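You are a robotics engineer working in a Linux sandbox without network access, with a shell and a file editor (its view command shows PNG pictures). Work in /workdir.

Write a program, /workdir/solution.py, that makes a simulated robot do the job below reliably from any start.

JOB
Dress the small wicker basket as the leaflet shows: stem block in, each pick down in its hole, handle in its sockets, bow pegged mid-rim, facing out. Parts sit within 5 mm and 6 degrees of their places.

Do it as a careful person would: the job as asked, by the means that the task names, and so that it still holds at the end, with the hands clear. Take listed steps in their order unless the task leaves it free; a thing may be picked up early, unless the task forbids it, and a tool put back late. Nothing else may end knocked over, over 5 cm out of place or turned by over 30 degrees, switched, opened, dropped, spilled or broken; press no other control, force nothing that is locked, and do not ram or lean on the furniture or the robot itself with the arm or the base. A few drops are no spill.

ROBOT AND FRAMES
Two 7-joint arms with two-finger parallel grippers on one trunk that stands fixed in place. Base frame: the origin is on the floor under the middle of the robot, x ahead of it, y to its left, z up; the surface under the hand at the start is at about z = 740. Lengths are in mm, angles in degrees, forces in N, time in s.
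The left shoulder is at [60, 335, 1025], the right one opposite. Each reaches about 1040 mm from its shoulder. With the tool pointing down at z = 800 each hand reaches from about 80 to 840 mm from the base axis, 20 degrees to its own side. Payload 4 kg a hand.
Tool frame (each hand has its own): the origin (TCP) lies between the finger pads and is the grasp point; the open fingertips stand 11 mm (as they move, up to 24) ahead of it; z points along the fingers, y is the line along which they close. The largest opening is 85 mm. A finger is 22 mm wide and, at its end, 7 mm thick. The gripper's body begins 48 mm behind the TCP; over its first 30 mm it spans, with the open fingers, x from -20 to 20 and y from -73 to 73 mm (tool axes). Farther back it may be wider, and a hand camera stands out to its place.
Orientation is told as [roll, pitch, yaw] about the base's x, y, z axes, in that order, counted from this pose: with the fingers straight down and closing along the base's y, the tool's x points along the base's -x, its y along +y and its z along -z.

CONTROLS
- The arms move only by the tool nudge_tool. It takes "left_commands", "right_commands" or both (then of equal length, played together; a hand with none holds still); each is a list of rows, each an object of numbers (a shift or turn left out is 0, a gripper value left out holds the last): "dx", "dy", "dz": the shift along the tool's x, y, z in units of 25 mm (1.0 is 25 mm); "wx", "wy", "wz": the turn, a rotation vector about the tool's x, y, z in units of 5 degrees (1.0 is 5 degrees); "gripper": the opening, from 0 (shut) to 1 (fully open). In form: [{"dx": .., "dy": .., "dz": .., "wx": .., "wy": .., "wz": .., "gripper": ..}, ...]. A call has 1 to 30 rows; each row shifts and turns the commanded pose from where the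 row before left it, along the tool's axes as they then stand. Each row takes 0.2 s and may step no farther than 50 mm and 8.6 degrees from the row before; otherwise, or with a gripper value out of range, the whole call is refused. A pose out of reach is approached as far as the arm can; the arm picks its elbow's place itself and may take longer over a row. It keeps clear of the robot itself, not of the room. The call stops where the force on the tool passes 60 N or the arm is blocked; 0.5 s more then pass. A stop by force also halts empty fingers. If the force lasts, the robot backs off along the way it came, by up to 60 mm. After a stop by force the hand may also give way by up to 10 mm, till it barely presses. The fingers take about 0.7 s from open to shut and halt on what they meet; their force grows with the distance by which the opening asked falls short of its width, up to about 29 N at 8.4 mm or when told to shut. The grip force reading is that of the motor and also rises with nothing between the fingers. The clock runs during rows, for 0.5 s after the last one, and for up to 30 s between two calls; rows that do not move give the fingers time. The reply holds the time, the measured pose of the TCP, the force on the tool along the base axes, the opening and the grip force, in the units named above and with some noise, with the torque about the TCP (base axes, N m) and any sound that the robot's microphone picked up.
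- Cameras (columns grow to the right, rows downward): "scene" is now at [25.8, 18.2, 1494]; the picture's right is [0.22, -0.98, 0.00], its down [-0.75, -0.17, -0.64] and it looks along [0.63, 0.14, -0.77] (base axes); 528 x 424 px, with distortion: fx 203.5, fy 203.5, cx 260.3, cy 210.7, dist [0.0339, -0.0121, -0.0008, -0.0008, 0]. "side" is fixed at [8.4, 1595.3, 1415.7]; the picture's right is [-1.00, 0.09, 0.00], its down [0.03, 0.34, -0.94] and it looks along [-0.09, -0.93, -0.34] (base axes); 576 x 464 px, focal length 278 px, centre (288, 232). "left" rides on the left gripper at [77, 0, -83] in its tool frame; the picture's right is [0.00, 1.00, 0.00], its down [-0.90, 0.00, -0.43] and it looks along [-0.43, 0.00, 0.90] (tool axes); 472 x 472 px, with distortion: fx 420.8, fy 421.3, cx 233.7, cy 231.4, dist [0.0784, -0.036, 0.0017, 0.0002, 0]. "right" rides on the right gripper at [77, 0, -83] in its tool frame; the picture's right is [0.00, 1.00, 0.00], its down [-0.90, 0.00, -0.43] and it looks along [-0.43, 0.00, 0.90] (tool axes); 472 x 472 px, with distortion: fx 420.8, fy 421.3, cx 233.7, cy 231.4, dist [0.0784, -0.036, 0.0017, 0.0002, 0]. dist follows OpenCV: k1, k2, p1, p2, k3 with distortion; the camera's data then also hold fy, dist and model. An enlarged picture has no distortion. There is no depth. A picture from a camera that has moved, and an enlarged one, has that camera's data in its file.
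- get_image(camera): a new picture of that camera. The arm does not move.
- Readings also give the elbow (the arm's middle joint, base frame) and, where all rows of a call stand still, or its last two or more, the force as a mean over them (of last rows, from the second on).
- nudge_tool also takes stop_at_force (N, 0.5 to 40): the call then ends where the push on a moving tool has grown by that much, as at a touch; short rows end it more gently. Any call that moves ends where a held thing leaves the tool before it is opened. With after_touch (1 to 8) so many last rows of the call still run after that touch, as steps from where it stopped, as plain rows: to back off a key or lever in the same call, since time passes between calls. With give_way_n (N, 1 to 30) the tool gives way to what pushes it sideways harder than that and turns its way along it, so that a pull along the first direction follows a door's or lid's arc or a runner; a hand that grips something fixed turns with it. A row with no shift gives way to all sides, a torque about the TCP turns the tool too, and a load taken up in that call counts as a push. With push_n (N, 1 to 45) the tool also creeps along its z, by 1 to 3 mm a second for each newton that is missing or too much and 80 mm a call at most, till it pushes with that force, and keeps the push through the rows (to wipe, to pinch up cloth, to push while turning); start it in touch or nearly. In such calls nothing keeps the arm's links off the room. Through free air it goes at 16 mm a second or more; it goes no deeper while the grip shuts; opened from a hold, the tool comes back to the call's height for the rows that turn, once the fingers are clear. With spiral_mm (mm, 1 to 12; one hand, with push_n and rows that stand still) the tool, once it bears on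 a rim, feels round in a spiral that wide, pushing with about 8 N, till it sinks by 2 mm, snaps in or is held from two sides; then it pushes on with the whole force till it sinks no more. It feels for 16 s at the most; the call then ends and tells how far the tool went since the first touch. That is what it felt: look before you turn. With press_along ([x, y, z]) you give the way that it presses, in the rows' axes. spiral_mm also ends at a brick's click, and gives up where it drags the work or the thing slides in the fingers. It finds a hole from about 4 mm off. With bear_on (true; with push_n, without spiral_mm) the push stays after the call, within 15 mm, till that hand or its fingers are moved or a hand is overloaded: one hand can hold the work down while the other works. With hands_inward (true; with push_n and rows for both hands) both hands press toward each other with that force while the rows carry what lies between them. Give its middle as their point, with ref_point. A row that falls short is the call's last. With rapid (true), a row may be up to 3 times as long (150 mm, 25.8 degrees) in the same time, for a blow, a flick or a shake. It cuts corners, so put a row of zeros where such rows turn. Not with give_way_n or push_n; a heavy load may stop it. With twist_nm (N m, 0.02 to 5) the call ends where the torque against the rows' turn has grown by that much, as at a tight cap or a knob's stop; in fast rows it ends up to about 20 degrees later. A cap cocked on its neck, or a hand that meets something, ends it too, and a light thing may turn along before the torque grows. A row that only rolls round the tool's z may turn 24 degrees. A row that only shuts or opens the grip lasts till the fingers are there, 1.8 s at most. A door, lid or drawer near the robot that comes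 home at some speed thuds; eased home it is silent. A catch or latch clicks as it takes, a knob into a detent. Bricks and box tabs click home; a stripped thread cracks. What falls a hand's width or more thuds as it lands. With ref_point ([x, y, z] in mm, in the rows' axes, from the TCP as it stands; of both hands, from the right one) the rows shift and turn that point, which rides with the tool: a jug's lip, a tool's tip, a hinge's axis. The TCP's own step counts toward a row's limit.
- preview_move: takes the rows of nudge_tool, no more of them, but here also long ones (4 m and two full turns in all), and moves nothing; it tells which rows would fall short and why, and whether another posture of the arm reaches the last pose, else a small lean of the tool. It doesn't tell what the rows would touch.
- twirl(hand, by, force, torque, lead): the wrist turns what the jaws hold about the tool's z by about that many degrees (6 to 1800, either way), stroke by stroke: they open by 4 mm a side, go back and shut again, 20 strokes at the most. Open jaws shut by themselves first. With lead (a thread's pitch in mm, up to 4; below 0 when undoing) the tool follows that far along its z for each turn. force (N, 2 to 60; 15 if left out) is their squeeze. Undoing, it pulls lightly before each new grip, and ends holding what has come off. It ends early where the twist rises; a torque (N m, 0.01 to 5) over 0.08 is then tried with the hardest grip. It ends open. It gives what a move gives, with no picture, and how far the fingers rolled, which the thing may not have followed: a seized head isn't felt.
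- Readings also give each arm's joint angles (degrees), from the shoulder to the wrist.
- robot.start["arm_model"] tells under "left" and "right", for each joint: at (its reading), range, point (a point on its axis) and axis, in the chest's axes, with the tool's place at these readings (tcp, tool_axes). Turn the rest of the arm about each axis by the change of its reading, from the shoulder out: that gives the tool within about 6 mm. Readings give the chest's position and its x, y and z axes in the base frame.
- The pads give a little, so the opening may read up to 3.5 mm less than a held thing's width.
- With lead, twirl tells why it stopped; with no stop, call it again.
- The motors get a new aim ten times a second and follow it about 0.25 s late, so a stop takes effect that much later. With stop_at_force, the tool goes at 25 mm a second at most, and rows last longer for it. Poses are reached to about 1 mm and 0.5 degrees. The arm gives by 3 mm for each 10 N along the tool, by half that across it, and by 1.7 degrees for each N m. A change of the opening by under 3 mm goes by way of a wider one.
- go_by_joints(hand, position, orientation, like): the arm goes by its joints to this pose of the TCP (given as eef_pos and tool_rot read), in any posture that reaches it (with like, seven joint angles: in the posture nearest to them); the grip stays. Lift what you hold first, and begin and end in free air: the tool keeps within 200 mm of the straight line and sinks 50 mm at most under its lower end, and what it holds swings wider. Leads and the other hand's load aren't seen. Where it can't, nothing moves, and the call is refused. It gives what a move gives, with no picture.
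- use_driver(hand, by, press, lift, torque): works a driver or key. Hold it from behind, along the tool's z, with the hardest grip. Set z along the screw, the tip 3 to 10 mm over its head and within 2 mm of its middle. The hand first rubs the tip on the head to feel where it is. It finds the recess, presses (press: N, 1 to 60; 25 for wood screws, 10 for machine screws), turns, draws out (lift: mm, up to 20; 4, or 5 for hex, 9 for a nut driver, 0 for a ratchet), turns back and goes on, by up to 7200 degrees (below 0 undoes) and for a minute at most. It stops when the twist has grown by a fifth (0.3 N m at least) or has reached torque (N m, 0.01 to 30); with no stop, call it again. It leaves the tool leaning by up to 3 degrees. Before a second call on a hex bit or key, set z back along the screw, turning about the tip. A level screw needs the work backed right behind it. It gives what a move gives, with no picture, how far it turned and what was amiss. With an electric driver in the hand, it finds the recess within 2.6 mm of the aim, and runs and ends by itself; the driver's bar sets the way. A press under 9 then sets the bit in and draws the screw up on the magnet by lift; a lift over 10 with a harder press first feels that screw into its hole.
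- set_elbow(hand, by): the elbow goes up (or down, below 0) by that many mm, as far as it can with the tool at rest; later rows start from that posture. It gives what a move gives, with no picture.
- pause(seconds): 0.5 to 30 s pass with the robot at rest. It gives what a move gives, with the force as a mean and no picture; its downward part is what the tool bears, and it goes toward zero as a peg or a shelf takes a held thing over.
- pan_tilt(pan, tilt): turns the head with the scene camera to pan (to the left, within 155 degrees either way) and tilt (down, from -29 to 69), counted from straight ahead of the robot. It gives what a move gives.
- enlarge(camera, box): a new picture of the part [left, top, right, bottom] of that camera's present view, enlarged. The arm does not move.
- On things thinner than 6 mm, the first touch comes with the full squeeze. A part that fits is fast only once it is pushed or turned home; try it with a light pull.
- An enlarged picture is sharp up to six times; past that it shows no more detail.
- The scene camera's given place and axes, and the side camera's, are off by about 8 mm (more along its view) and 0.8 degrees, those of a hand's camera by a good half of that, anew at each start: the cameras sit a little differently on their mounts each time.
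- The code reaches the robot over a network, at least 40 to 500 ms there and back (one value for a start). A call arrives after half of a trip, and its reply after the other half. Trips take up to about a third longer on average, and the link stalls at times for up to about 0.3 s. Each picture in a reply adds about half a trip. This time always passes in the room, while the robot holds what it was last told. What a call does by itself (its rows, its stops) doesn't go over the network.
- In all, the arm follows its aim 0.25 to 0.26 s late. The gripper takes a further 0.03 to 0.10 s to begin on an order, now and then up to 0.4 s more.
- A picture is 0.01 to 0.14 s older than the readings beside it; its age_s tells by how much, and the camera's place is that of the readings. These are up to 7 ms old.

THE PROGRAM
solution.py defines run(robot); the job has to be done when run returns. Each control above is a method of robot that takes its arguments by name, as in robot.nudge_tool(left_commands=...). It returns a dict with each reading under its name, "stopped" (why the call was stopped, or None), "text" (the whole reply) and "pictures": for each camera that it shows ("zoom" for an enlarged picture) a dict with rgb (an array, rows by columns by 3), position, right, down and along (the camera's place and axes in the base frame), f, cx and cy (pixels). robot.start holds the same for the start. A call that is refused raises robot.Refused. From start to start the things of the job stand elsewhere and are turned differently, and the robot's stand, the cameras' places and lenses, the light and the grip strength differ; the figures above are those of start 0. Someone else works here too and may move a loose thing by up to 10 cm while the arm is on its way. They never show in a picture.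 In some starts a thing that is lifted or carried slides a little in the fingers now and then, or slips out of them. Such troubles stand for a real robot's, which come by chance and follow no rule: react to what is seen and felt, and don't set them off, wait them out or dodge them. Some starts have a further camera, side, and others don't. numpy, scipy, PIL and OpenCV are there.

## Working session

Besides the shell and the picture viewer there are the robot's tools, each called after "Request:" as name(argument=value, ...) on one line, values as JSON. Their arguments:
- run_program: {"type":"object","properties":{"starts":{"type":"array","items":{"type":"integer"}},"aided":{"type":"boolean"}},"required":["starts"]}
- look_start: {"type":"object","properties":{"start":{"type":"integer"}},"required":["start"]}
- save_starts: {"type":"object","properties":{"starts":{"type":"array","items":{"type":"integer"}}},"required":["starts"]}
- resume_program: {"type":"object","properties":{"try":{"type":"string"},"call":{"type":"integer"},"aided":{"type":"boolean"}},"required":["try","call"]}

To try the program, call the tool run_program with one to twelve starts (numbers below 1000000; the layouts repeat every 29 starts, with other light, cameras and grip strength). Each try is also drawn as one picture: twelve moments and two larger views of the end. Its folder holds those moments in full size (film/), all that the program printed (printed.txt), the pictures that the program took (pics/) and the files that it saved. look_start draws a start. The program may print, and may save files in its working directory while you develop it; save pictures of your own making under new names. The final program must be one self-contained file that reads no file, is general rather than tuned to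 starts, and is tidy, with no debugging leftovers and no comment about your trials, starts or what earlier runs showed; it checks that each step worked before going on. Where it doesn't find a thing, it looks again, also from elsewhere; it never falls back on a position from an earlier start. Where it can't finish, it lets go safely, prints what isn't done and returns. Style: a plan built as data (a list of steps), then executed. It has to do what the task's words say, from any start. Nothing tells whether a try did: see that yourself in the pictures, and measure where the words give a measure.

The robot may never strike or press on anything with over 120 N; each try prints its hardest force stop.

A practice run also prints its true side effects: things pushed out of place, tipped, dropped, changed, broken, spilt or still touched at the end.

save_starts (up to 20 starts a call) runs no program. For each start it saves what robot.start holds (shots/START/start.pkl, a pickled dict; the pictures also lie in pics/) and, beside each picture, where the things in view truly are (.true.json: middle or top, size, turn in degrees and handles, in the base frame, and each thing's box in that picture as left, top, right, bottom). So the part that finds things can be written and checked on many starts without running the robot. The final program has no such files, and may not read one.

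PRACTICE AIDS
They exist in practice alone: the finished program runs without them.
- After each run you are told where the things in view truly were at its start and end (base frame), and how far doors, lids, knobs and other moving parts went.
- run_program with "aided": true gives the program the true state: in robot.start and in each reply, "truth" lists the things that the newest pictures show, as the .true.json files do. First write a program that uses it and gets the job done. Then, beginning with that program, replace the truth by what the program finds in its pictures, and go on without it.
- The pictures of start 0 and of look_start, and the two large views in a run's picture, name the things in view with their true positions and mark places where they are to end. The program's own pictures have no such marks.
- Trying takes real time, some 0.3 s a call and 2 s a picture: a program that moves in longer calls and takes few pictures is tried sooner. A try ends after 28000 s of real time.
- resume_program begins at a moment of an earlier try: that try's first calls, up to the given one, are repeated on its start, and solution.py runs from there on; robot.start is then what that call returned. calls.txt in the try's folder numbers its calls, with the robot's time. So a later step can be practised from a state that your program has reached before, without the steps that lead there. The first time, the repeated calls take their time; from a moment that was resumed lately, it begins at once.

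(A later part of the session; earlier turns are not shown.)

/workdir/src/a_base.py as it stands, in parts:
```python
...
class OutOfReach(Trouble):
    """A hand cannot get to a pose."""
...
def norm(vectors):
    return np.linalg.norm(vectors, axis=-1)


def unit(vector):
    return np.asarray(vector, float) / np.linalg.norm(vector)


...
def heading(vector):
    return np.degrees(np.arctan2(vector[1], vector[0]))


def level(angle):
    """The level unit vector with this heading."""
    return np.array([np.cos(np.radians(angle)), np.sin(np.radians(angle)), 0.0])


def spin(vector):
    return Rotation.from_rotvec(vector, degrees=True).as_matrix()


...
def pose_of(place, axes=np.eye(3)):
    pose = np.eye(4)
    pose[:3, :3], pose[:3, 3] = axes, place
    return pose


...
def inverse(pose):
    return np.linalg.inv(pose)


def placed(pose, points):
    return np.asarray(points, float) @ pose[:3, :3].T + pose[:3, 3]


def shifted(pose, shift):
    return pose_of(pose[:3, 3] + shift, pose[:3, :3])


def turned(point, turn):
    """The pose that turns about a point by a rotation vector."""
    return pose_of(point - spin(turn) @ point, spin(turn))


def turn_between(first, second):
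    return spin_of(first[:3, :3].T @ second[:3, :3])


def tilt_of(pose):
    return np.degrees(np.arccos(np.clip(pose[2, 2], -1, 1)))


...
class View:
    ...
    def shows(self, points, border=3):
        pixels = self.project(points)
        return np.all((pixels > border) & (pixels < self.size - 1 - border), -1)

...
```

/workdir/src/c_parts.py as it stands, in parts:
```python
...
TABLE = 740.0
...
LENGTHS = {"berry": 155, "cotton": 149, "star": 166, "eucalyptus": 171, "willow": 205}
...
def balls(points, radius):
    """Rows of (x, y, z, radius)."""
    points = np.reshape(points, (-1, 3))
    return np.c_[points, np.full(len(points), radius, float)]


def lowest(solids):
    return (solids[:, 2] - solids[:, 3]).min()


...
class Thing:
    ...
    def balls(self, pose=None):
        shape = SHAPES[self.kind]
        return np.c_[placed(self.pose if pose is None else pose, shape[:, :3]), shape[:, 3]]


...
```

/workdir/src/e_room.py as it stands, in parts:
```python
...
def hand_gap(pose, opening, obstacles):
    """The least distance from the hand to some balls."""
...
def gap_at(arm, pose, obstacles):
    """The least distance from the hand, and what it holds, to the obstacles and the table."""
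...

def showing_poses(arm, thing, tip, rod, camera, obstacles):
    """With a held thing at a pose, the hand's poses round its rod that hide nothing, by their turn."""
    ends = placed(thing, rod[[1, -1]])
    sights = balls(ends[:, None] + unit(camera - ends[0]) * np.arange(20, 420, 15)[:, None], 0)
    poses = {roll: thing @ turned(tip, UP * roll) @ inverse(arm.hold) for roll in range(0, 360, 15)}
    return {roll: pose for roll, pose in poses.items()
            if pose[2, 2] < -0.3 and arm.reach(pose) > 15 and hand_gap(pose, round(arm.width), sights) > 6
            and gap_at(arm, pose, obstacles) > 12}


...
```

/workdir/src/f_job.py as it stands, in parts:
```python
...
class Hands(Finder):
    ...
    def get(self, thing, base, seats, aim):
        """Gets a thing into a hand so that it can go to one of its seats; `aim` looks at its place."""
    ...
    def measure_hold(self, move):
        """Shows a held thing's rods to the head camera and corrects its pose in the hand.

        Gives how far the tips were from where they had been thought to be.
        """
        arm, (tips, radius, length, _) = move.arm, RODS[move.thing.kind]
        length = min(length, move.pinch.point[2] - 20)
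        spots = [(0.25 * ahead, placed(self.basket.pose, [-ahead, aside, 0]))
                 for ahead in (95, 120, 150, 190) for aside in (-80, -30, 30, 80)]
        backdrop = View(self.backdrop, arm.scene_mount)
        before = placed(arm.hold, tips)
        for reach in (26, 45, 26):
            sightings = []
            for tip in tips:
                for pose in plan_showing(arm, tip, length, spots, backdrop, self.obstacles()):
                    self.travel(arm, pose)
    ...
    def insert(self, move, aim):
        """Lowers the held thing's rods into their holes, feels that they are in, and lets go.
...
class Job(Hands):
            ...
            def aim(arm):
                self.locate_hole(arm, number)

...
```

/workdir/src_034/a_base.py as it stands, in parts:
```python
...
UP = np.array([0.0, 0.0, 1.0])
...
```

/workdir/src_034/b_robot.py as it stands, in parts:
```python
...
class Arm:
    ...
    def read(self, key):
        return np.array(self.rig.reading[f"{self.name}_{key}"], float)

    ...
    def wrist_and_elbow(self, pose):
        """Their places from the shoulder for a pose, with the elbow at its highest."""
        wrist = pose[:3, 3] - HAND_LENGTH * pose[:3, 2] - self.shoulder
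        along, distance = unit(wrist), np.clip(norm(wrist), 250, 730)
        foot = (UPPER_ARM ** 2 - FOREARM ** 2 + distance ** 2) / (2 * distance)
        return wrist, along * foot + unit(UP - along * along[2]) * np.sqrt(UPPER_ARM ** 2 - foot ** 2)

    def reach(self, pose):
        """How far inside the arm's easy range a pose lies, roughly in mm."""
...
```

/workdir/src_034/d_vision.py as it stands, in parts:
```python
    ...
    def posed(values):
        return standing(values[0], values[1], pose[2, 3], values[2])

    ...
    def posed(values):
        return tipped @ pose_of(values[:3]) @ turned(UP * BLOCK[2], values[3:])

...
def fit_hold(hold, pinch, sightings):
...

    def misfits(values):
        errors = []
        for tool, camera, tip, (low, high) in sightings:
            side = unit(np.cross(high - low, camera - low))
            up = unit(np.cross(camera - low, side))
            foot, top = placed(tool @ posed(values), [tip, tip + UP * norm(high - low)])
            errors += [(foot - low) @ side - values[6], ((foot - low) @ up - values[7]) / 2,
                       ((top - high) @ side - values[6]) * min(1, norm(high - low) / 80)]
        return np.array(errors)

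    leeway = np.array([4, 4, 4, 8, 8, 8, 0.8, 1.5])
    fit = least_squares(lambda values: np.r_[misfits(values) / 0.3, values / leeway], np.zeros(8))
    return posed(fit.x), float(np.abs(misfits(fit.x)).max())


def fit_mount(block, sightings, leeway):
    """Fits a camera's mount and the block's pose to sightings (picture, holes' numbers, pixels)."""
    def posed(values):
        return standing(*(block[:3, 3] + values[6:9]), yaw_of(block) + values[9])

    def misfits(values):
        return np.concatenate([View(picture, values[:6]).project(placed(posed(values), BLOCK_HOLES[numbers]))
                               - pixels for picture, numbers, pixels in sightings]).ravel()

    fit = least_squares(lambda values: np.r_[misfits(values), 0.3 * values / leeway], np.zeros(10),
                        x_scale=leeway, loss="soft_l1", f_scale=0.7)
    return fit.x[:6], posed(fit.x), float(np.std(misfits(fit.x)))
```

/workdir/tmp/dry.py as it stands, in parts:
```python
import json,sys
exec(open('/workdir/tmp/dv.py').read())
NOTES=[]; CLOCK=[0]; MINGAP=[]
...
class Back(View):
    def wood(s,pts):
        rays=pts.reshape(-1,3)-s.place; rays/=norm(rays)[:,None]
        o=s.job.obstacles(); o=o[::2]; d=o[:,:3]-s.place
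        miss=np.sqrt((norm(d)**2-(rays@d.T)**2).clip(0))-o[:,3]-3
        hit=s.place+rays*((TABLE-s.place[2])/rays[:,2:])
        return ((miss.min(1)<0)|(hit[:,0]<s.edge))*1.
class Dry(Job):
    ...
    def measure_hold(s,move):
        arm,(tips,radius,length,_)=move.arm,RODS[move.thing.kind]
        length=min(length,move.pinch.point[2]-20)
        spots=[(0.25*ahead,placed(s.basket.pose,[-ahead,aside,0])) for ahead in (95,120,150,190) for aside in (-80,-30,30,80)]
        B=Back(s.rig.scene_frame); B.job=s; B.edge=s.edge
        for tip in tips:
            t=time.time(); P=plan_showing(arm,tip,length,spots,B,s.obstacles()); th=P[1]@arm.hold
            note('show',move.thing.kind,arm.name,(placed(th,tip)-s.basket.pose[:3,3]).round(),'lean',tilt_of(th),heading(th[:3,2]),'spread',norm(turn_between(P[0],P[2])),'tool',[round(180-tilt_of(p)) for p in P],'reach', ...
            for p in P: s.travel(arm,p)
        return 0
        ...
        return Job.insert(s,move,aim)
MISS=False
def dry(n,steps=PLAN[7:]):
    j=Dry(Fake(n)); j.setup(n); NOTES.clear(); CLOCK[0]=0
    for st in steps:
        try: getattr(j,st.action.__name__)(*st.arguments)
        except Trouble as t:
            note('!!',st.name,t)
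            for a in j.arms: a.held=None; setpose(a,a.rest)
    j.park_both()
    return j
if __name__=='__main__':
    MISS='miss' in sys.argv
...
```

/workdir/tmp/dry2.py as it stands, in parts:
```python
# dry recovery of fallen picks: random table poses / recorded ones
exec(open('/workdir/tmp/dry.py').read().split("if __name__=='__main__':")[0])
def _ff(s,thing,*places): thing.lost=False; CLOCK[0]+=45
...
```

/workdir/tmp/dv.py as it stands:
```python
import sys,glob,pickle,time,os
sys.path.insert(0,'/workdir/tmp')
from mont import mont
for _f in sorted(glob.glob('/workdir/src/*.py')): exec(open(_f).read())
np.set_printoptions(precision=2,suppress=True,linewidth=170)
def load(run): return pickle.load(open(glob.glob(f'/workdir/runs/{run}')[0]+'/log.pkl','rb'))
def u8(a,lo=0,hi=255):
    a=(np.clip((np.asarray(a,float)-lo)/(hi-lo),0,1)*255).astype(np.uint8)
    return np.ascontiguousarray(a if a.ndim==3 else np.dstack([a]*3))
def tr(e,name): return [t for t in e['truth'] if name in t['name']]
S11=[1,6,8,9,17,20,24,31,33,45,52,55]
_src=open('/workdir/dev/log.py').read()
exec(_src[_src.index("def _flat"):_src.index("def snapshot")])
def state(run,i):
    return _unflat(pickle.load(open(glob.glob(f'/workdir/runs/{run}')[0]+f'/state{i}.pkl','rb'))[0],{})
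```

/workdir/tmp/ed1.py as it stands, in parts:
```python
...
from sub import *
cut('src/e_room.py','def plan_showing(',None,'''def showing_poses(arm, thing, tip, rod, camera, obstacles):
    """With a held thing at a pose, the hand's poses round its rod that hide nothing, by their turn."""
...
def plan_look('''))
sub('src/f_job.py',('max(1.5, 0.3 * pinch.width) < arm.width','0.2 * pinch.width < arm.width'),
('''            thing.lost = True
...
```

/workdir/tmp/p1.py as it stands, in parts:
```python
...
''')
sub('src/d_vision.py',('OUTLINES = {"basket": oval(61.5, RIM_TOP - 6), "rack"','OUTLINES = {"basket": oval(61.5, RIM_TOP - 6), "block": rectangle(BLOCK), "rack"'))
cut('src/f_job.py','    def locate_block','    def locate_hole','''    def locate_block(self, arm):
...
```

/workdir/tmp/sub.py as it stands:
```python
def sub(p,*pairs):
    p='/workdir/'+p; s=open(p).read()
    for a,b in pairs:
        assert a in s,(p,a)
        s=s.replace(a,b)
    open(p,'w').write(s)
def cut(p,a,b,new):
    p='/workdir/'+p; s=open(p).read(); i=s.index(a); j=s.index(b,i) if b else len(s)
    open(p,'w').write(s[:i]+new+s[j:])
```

```bash
cd /workdir; cat tmp/o2.txt | tail -12 | cut -c1-220; python - <<'EOF'
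import sys; sys.path.insert(0,'/workdir/tmp')
from sub import *
cut('src/e_room.py','def showing_poses(',None,'''def showings(held, rod, spots, backdrop):
    """Poses of a held thing, with their costs, at which its rod is seen before the bare table.

    A pick is held low and leans along the table rather than toward its edge.
    """
    leans = [(6, np.zeros(3))]
    if held.kind in LENGTHS:
        leans += [(0, level(toward + 90) * lean) for toward in (-90, -60, 60, 90) for lean in (25, 50, 80)]
    for (spot_cost, spot), (lean_cost, lean) in itertools.product(spots, leans):
        sight = unit(backdrop.place - spot)
        pose = pose_of(spot - spin(lean) @ rod.mean(0), spin(lean))
        pose = shifted(pose, sight * (TABLE + 27 - lowest(held.balls(pose))) / sight[2])
        side = np.cross(pose[:3, 2], sight)
        around = placed(pose, rod)[:, None] + unit(side) * np.arange(-20, 21, 4)[:, None]
        if norm(side) > 0.5 and backdrop.shows(around).all() and backdrop.wood(around).mean() < 0.06:
            yield spot_cost + lean_cost, pose


def plan_showing(arm, tip, length, spots, backdrop, obstacles):
    """Three poses of the hand that show a held rod to the head camera from different sides."""
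    rod, sides = tip + UP * np.linspace(-12, length, 6)[:, None], {}
    for base_cost, showing in showings(arm.held, rod, spots, backdrop):
        ends = placed(showing, rod[[1, -1]])
        sights = balls(ends[:, None] + unit(backdrop.place - ends[0]) * np.arange(20, 420, 15)[:, None], 0)
        facing = heading(placed(inverse(showing), backdrop.place) - tip)
        for side in range(0, 360, 15):
            pose = showing @ turned(tip, UP * (facing - side)) @ inverse(arm.hold)
            if pose[2, 2] > -0.4 or (reach := arm.reach(pose)) < 15:
                continue
            cost = (base_cost + 0.1 * max(0, 150 - tilt_of(pose)) - 0.1 * min(reach, 50)
                    + 0.02 * (norm(turn_between(arm.aim, pose)) + norm(pose[:3, 3] - arm.aim[:3, 3])))
            if (cost < sides.get(side, (np.inf,))[0] and hand_gap(pose, round(arm.width), sights) > 6
                    and gap_at(arm, pose, obstacles) > 12):
                sides[side] = (cost, pose)

    def price(three):
        lines = np.array([level(side)[:2] for side in three])
        poses = [sides[side][1] for side in three]
        return (12 / np.sqrt(np.linalg.eigvalsh(lines.T @ lines)[0] + 1e-6) + sum(sides[side][0] for side in three) / 3
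                + 0.02 * sum(norm(turn_between(*pair)) for pair in zip(poses, poses[1:])))

    if len(sides) < 3:
        raise OutOfReach(f"the {arm.held.kind} cannot be shown to the head camera")
    poses = [sides[side][1] for side in min(itertools.combinations(sides, 3), key=price)]
    return min(itertools.permutations(poses),
               key=lambda path: sum(norm(turn_between(*pair)) for pair in zip((arm.aim,) + path, path)))
''')
sub('src/f_job.py',('(0.25 * ahead, placed','(0.08 * ahead, placed'))
sub('tmp/dry.py',('(0.25*ahead,','(0.08*ahead,'),
("'lean',tilt_of(th),heading(th[:3,2]),'spread',norm(turn_between(P[0],P[2]))","'lean',[round(tilt_of(p@arm.hold)) for p in P],'sides',[round(heading(placed(inverse(p@arm.hold),B.place)-tip)) for p in P],'turn',round(sum(norm(turn_between(*q)) for q in zip(P,P[1:])))"))
cut('src/d_vision.py','    def misfits(values):\n        errors = []','def fit_mount','''    def misfits(values):
        errors = []
        for tool, camera, tip, (low, high) in sightings:
            side = unit(np.cross(high - low, camera - low))
            up = unit(np.cross(camera - low, side))
            ends = [tip + UP * values[6], tip + UP * norm(high - low)]
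            foot, top = placed(tool @ posed(values), ends) - values[7:]
            errors += [(foot - low) @ side, (foot - low) @ up / 2,
                       (top - high) @ side * min(1, norm(high - low) / 80)]
        return np.array(errors)

    leeway = np.array([4, 4, 4, 8, 8, 8, 0.5, 0.8, 0.8, 0.8])
    fit = least_squares(lambda values: np.r_[misfits(values) / 0.3, values / leeway], np.zeros(10))
    return posed(fit.x), float(np.abs(misfits(fit.x)).max())


''')
sub('src/d_vision.py',('''            ends = [tip + UP * values[6], tip + UP * norm(high - low)]
            foot, top = placed(tool @ posed(values), ends) - values[7:]
''','''            foot, top = placed(tool @ posed(values), [tip, tip + UP * norm(high - low)]) - values[6:]
'''),('[4, 4, 4, 8, 8, 8, 0.5, 0.8, 0.8, 0.8]','[4, 4, 4, 8, 8, 8, 1, 1, 1]'),('values / leeway], np.zeros(10))\n    return posed(fit.x), float(np.abs','values / leeway], np.zeros(9))\n    return posed(fit.x), float(np.abs'))
EOF
(python tmp/dry2.py 1 12 > tmp/o1.txt 2>&1 &) ; python tmp/dry.py 19 8 miss v; sleep 10; cat tmp/o1.txt
```

```text
8 cotton 10 [-142. -118.] tip -5 gap 2 ok 3s cpu l:tilt60/at95/drop0/block show lean 55 65 spread 60 tool [10, 18, 42]  loose 0
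1 star 8 [-79.  96.] tip 84 gap 5 ok 4s cpu l:tilt100/at25/drop0/None r:tilt60/at105/drop0/block show lean 55 -65 spread 30 tool [22, 10, 7]  loose 0
27 willow 3 [-190.   -6.] tip -76 gap 20 FAIL the willow cannot be shown to the head camera 2s cpu r:tilt60/at85/drop0/block loose 0
4 cotton 10 [-202. -126.] tip 17 gap 20 ok 2s cpu r:tilt60/at95/drop0/block show lean 55 65 spread 30 tool [42, 54, 66]  loose 0
8 star 8 [ 50. 157.] tip 180 gap 4 FAIL no way to take the star and set it down 6s cpu loose 0
26 berry 6 [-181.  110.] tip -79 gap 20 ok 4s cpu l:tilt60/at138/drop0/block show lean 55 65 spread 90 tool [22, 18, 54]  loose 0
18 cotton 10 [-162. -155.] tip -10 gap 20 ok 3s cpu r:tilt60/at95/drop0/block show lean 55 65 spread 30 tool [34, 22, 10]  loose 0
18 cotton 10 [-136.  -10.] tip -9 gap 0 ok 2s cpu r:tilt60/at95/drop0/block show lean 55 65 spread 90 tool [34, 7, 42]  loose 0
25 star 8 [ 11. 178.] tip -124 gap 1 FAIL the star does not come to lie so that it can be set in 21s cpu l:tilt80/at95/drop3/None by joints left [-41. !!reach -16 left [46 r:tilt70/at105/drop0/None by joints left [-41. r
3 willow 2 [-139.  108.] tip -15 gap 2 ok 4s cpu r:tilt50/at85/drop0/block show lean 55 -65 spread 30 tool [20, 9, 6]  loose 0
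4 star 8 [-164.  -27.] tip 102 gap 20 ok 1s cpu r:tilt60/at105/drop0/block show lean 55 -65 spread 30 tool [7, 10, 22]  loose 0
ok 16
19 38s cpu 772s [556. 152.] l90/5/32 l-100/10/0 l-80/15/0 l-100/10/0 r60/20/0 l-100/10/0 l-90/10/0 l-10/10/0 l0/15/0 l-60/10/0 l0/10/15 l0/10/3 l0/10/15 l0/10/0 r-20/40/0 loose 0 ['!!hook']
show willow left [-131.   79.   27.] lean [25, 25, 25] sides [-120, 180, 120] turn 111 tool [35, 19, 15] reach [59, 135, 175] 1.6s
show willow left [-133.   33.   27.] lean [25, 25, 25] sides [120, 180, -120] turn 116 tool [14, 14, 28] reach [179, 143, 75] 1.8s
show willow left [-131.   79.   27.] lean [25, 25, 25] sides [-120, 180, 120] turn 109 tool [35, 19, 15] reach [55, 135, 175] 1.4s
show willow right [-133.   33.   27.] lean [25, 25, 25] sides [150, -150, -90] turn 104 tool [41, 29, 29] reach [158, 77, 59] 1.3s
show eucalyptus left [-131.   79.   27.] lean [25, 25, 25] sides [-120, 180, 120] turn 109 tool [35, 19, 15] reach [51, 159, 195] 1.8s
show eucalyptus left [-135.  -23.   27.] lean [25, 25, 25] sides [120, 180, -120] turn 116 tool [15, 19, 29] reach [116, 114, 58] 1.4s
show cotton left [-133.   10.   27.] lean [25, 25, 25] sides [150, -150, -90] turn 106 tool [24, 23, 31] reach [199, 145, 172] 1.4s
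show cotton left [-136.  -92.   27.] lean [25, 25, 25] sides [150, -150, -90] turn 108 tool [25, 22, 35] reach [156, 100, 144] 1.4s
show berry left [-131.   56.   27.] lean [25, 25, 25] sides [-120, 180, 120] turn 108 tool [33, 25, 21] reach [153, 154, 203] 1.6s
show berry left [-135.  -23.   27.] lean [25, 25, 25] sides [135, -165, -105] turn 108 tool [27, 17, 29] reach [126, 152, 159] 1.4s
show star left [-136.  -92.   27.] lean [25, 25, 25] sides [135, -165, -105] turn 107 tool [28, 20, 29] reach [148, 156, 160] 1.3s
show star left [-135.  -46.   27.] lean [25, 25, 25] sides [150, -150, -90] turn 107 tool [26, 21, 30] reach [179, 158, 170] 1.3s
show handle left [-118.  -79.   28.] lean [0, 0, 0] sides [-120, -60, -15] turn 92 tool [10, 10, 10] reach [88, 159, 56] 0.2s
show handle left [-114.   26.   28.] lean [0, 0, 0] sides [90, 150, -165] turn 92 tool [10, 10, 10] reach [98, 201, 180] 0.2s
8 104s cpu 783s [733. 115.] l-90/15/36 l-50/35/0 r60/45/0 l-60/40/0 r70/50/0 l-70/50/0 r70/40/0 l0/15/0 l0/30/0 l-60/25/0 r10/25/15 l0/20/6 l0/20/18 l0/31/0 r40/30/0 loose 3 []
show willow left [-145.   34.   27.] lean [25, 25, 25] sides [-120, 180, 120] turn 115 tool [58, 10, 31] reach [106, 105, 123] 1.3s
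show willow right [-148.  -91.   27.] lean [25, 25, 25] sides [150, -135, -120] turn 80 tool [66, 24, 29] reach [135, 101, 92] 1.0s
show willow left [-145.   34.   27.] lean [25, 25, 25] sides [-105, -165, 135] turn 111 tool [65, 20, 24] reach [66, 62, 126] 1.5s
show willow right [-148.  -91.   27.] lean [25, 25, 25] sides [-165, -150, -75] turn 128 tool [27, 25, 25] reach [66, 103, 67] 1.1s
show eucalyptus left [-145.   34.   27.] lean [25, 25, 50] sides [-150, 150, 90] turn 172 tool [28, 26, 4] reach [59, 53, 129] 1.5s
show eucalyptus right [-142.  -92.   27.] lean [25, 25, 25] sides [135, -165, -105] turn 118 tool [64, 15, 27] reach [88, 76, 79] 1.1s
show cotton left [-138.   10.   27.] lean [25, 25, 25] sides [150, -150, -90] turn 111 tool [32, 27, 38] reach [131, 83, 159] 1.7s
show cotton left [-148.  -91.   27.] lean [25, 25, 25] sides [135, -165, -105] turn 153 tool [6, 25, 12] reach [66, 55, 61] 1.6s
show berry left [-136.   83.   27.] lean [25, 25, 25] sides [150, -150, -90] turn 110 tool [19, 6, 49] reach [126, 88, 56] 1.5s
show berry right [-148.  -68.   27.] lean [25, 25, 25] sides [-135, 165, 105] turn 120 tool [4, 27, 45] reach [66, 89, 141] 1.3s
show star left [-148.  -91.   27.] lean [25, 25, 25] sides [-105, -165, 135] turn 120 tool [38, 21, 5] reach [147, 152, 61] 1.5s
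show star left [-148.  -91.   27.] lean [25, 25, 25] sides [180, -120, -60] turn 107 tool [19, 34, 45] reach [73, 161, 123] 1.3s
show handle left [-125.  -78.   28.] lean [0, 0, 0] sides [-45, -120, -135] turn 85 tool [31, 31, 31] reach [39, 90, 159] 0.1s
show handle left [-120.   74.   28.] lean [0, 0, 0] sides [-90, -45, 30] turn 106 tool [31, 31, 31] reach [111, 40, 18] 0.3s
13 cotton 7 [-208.  168.] tip -35 gap 13 ok 10s cpu r:tilt50/at85/drop0/block show lean [50, 50, 25] sides [-105, -150, 150] turn 95 tool [52, 18, 34]  loose 0
14 eucalyptus 5 [-168.  122.] tip -86 gap 20 ok 8s cpu l:tilt60/at75/drop18/block show lean [80, 25, 80] sides [75, -150, 150] turn 216 tool [20, 42, 25]  loose 0
24 star 9 [-223. -152.] tip 47 gap 8 ok 63s cpu l:tilt60/at75/drop15/block show lean 80 -65 spread 30 tool [38, 51, 63]  by joints left [ -4. !!reach -24 left [38 loose 3
16 berry 11 [-110.   48.] tip -98 gap 20 ok 5s cpu l:tilt50/at85/drop3/block show lean 55 65 spread 90 tool [6, 39, 72]  loose 0
26 star 9 [-204. -141.] tip 86 gap 14 ok 56s cpu r:tilt50/at95/drop0/block show lean 80 -90 spread 90 tool [40, 33, 61]  by joints right [  7 !!reach -27 right [5 loose 3
ok 16
```

```bash
cd /workdir; pkill -f dry2.py; cat >> tmp/dry.py <<'EOF'
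EOF
python - <<'EOF'
s=open('/workdir/tmp/dry.py').read()
s=s.replace("MISS=False\n","""MISS=False
_route=route
def route(arm,goal,obstacles):
    t=time.time()
    def d(p):
        w,e=arm.wrist_and_elbow(p); f=unit(w-e)@p[:3,:3]
        return f"{p[:3,3].round()} tilt {180-tilt_of(p):.0f} to {heading(p[:3,2]):.0f} cam {heading(p[:3,0]):.0f} wrist {norm(w):.0f} bend {np.degrees(np.arccos(f[2])):.0f} roll {heading(f):.0f} gap {gap_at(arm,p,obstacles):.0f}"
    try: return _route(arm,goal,obstacles)
    finally:
        if time.time()-t>4: print('   SLOW %.0fs'%(time.time()-t),arm.name,arm.held and arm.held.kind,sys._getframe(3).f_code.co_name,d(arm.aim),'->',d(goal),flush=True)
""",1)
open('/workdir/tmp/dry.py','w').write(s)
EOF
(timeout 500 python tmp/dry2.py 1 20 > tmp/o1.txt 2>&1 &) ; python tmp/dry.py 8 miss; timeout 400 python tmp/dry2.py 2 12;  cat tmp/o1.txt
```

```text
   SLOW 54s left handle measure_hold [545.  68. 972.] tilt 31 to -47 cam -122 wrist 454 bend 28 roll -120 gap 20 -> [478. 224. 972.] tilt 31 to -122 cam 163 wrist 546 bend 83 roll 154 gap 20
8 74s cpu 783s [733. 115.] l-90/15/36 l-50/35/0 r60/45/0 l-60/40/0 r70/50/0 l-70/50/0 r70/40/0 l0/15/0 l0/30/0 l-60/25/0 r10/25/15 l0/20/6 l0/20/18 l0/31/0 r40/30/0 loose 3 []
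24 willow 4 [-185. -135.] tip 36 gap 6 ok 5s cpu l:tilt50/at85/drop0/block show lean [25, 50, 50] sides [30, -45, -60] turn 96 tool [41, 4, 8]  loose 0
   SLOW 40s right cotton measure_hold [476. 130. 850.] tilt 19 to 125 cam -110 wrist 620 bend 63 roll -137 gap 19 -> [465. 121. 797.] tilt 62 to -29 cam -116 wrist 615 bend 78 roll 138 gap 19
5 cotton 10 [-191.  -66.] tip -24 gap 20 ok 44s cpu r:tilt60/at95/drop0/block show lean [50, 50, 80] sides [-60, -30, 45] turn 110 tool [42, 19, 62]  by joints right [  1 loose 3
25 berry 6 [ -98. -115.] tip 70 gap 13 ok 5s cpu r:tilt70/at95/drop9/block show lean [50, 80, 80] sides [45, 105, 120] turn 107 tool [31, 38, 61]  loose 0
15 berry 6 [-116.  126.] tip -34 gap 1 ok 4s cpu r:tilt70/at95/drop9/block show lean [80, 80, 50] sides [-150, -165, 135] turn 88 tool [61, 47, 31]  loose 0
   SLOW 19s left star measure_hold [420. -23. 837.] tilt 40 to 69 cam 69 wrist 619 bend 86 roll 141 gap 20 -> [439.  33. 806.] tilt 51 to 44 cam 120 wrist 513 bend 67 roll -145 gap 20
   SLOW 25s left star measure_hold [ 501.  -16. 1190.] tilt 51 to 44 cam 120 wrist 685 bend 107 roll 163 gap 20 -> [439.  33. 806.] tilt 51 to 44 cam 120 wrist 513 bend 67 roll -145 gap 20
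14 star 9 [-141.  -92.] tip 69 gap 20 FAIL no free way for the left hand 48s cpu l:tilt50/at105/drop0/block show lean [80, 50, 25] sides [-15, 60, 90] turn 100 tool [51, 17, 29]  by joints left [-27. !!reach -45 left [ 3 loose 6
   SLOW 35s right cotton measure_hold [399. 149. 844.] tilt 25 to -2 cam -22 wrist 541 bend 45 roll -110 gap 20 -> [464. 132. 797.] tilt 61 to -29 cam -116 wrist 625 bend 79 roll 140 gap 19
   SLOW 4s right cotton measure_hold [ 490.  162. 1190.] tilt 61 to -29 cam -116 wrist 728 bend 108 roll -166 gap 20 -> [464. 132. 797.] tilt 61 to -29 cam -116 wrist 625 bend 79 roll 140 gap 19
2 cotton 7 [-198.  106.] tip -18 gap 20 FAIL no free way for the right hand 42s cpu r:tilt60/at95/drop0/block show lean [80, 50, 50] sides [45, -30, -60] turn 113 tool [61, 20, 45]  by joints right [ -8 loose 6
1 berry 11 [-184. -160.] tip 2 gap 20 ok 4s cpu r:tilt50/at85/drop0/block show lean [50, 50, 25] sides [-135, 165, 105] turn 191 tool [11, 18, 33]  loose 0
21 willow 3 [-122.  -78.] tip 86 gap 20 ok 3s cpu l:tilt60/at85/drop0/block show lean [80, 50, 25] sides [-135, -60, -30] turn 104 tool [52, 23, 43]  loose 0
1 eucalyptus 5 [-130.  111.] tip -83 gap 18 ok 4s cpu l:tilt60/at75/drop18/block show lean [80, 25, 80] sides [60, -165, 120] turn 228 tool [20, 40, 20]  loose 0
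8 cotton 10 [-142. -118.] tip -5 gap 2 ok 3s cpu l:tilt60/at95/drop0/block show lean [50, 50, 50] sides [-180, -150, -75] turn 157 tool [16, 16, 23]  loose 0
1 star 8 [-79.  96.] tip 84 gap 5 ok 4s cpu l:tilt100/at25/drop0/None r:tilt60/at105/drop0/block show lean [50, 25, 80] sides [-15, -75, 45] turn 212 tool [12, 41, 21]  loose 0
   SLOW 41s right willow measure_hold [455. 139. 843.] tilt 21 to 129 cam -109 wrist 614 bend 62 roll -135 gap 15 -> [429.  68. 796.] tilt 60 to -29 cam -116 wrist 554 bend 73 roll 130 gap 20
27 willow 3 [-190.   -6.] tip -76 gap 20 ok 44s cpu r:tilt60/at85/drop0/block show lean [80, 50, 80] sides [-90, -105, -30] turn 120 tool [20, 21, 60]  by joints right [-30 loose 3
ok 10
13 cotton 7 [-208.  168.] tip -35 gap 13 ok 5s cpu r:tilt50/at85/drop0/block show lean [50, 50, 25] sides [-105, -150, 150] turn 95 tool [52, 18, 34]  loose 0
14 eucalyptus 5 [-168.  122.] tip -86 gap 20 ok 4s cpu l:tilt60/at75/drop18/block show lean [80, 25, 80] sides [75, -150, 150] turn 216 tool [20, 42, 25]  loose 0
   SLOW 25s left willow measure_hold [511. 146. 805.] tilt 20 to -82 cam -92 wrist 450 bend 34 roll -111 gap 16 -> [506. 144. 801.] tilt 42 to -64 cam -139 wrist 355 bend 38 roll 129 gap 17
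   SLOW 81s left willow measure_hold [ 506.  144. 1190.] tilt 42 to -64 cam -139 wrist 531 bend 69 roll -143 gap 20 -> [506. 144. 801.] tilt 42 to -64 cam -139 wrist 355 bend 38 roll 129 gap 17
1 willow 3 [-160.   58.] tip -88 gap 20 FAIL no free way for the left hand 109s cpu l:tilt60/at85/drop0/block show lean [50, 80, 80] sides [30, 90, 135] turn 118 tool [47, 20, 42]  by joints left [  3. loose 6
22 willow 3 [-106. -123.] tip -48 gap 20 ok 2s cpu r:tilt50/at85/drop0/block show lean [25, 50, 50] sides [165, -135, -75] turn 191 tool [33, 17, 9]  loose 0
20 willow 4 [ -76. -152.] tip -4 gap 4 ok 4s cpu r:tilt40/at180/drop0/block show lean [50, 50, 25] sides [165, 105, 45] turn 211 tool [32, 14, 18]  loose 0
27 willow 4 [-120.  -84.] tip 89 gap 20 ok 2s cpu l:tilt70/at85/drop12/block show lean [80, 80, 80] sides [30, 45, -15] turn 166 tool [26, 14, 20]  loose 0
   SLOW 11s right willow measure_hold [510. 162. 895.] tilt 11 to 112 cam -88 wrist 671 bend 73 roll -128 gap 20 -> [499. 211. 892.] tilt 45 to -4 cam -115 wrist 612 bend 57 roll 139 gap 20
   SLOW 7s right willow insert [499. 211. 892.] tilt 45 to -4 cam -115 wrist 612 bend 57 roll 139 gap 20 -> [ 650.   54. 1054.] tilt 60 to 62 cam -118 wrist 521 bend 37 roll -73 gap 19
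22 willow 4 [  72. -208.] tip -128 gap 4 ok 28s cpu r:tilt90/at95/drop0/None r:tilt60/at180/drop0/block show lean [25, 50, 50] sides [-90, -45, 15] turn 97 tool [41, 11, 45]  by joints right [ -5 by joints right [ -5 loose 6
13 willow 1 [108. 255.] tip -145 gap 20 ok 8s cpu l:tilt110/at180/drop0/None r:tilt60/at85/drop0/block show lean [80, 80, 50] sides [0, -15, -75] turn 81 tool [51, 39, 27]  loose 0
0 eucalyptus 5 [-108.  -23.] tip -41 gap 1 ok 2s cpu r:tilt60/at149/drop0/block show lean [25, 50, 50] sides [120, 180, -150] turn 80 tool [41, 12, 33]  loose 0
1 eucalyptus 5 [  60. -167.] tip 168 gap 1 ok 7s cpu r:tilt80/at85/drop0/None r:tilt50/at149/drop0/block show lean [25, 50, 50] sides [180, -120, -90] turn 81 tool [31, 9, 31]  loose 0
28 cotton 7 [-120.  131.] tip -36 gap 1 ok 4s cpu r:tilt60/at95/drop0/block show lean [80, 50, 50] sides [-30, -90, -105] turn 82 tool [61, 13, 20]  loose 0
   SLOW 40s right willow measure_hold [476. 127. 844.] tilt 19 to 125 cam -110 wrist 617 bend 62 roll -136 gap 15 -> [465. 116. 795.] tilt 62 to -29 cam -116 wrist 611 bend 77 roll 137 gap 17
5 willow 2 [-135. -119.] tip -10 gap 5 ok 43s cpu r:tilt60/at85/drop0/block show lean [50, 50, 80] sides [0, 15, 90] turn 100 tool [35, 19, 62]  by joints right [  1 loose 3
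3 willow 1 [ 91. 117.] tip 150 gap 4 ok 14s cpu l:tilt100/at180/drop0/None by joints left [ -6. !!reach -13 left [40 r:tilt60/at85/drop0/block show lean [50, 50, 50] sides [-60, -45, 30] turn 93 tool [32, 18, 46]  loose 5
11 willow 3 [-110.  -49.] tip 104 gap 18 ok 2s cpu l:tilt70/at75/drop24/block show lean [80, 80, 50] sides [75, 90, 15] turn 144 tool [19, 11, 27]  loose 0
16 berry 11 [-168. -123.] tip 49 gap 20 ok 6s cpu r:tilt50/at85/drop0/block show lean [80, 50, 50] sides [-15, 45, 90] turn 124 tool [65, 3, 27]  loose 0
8 willow 2 [94. 94.] tip 121 gap 18 FAIL no way to take the willow and set it down 10s cpu loose 0
   SLOW 30s left cotton measure_hold [500. 194. 850.] tilt 21 to 128 cam -109 wrist 569 bend 74 roll -79 gap 19 -> [505. 228. 803.] tilt 40 to -65 cam -138 wrist 368 bend 39 roll 137 gap 15
```

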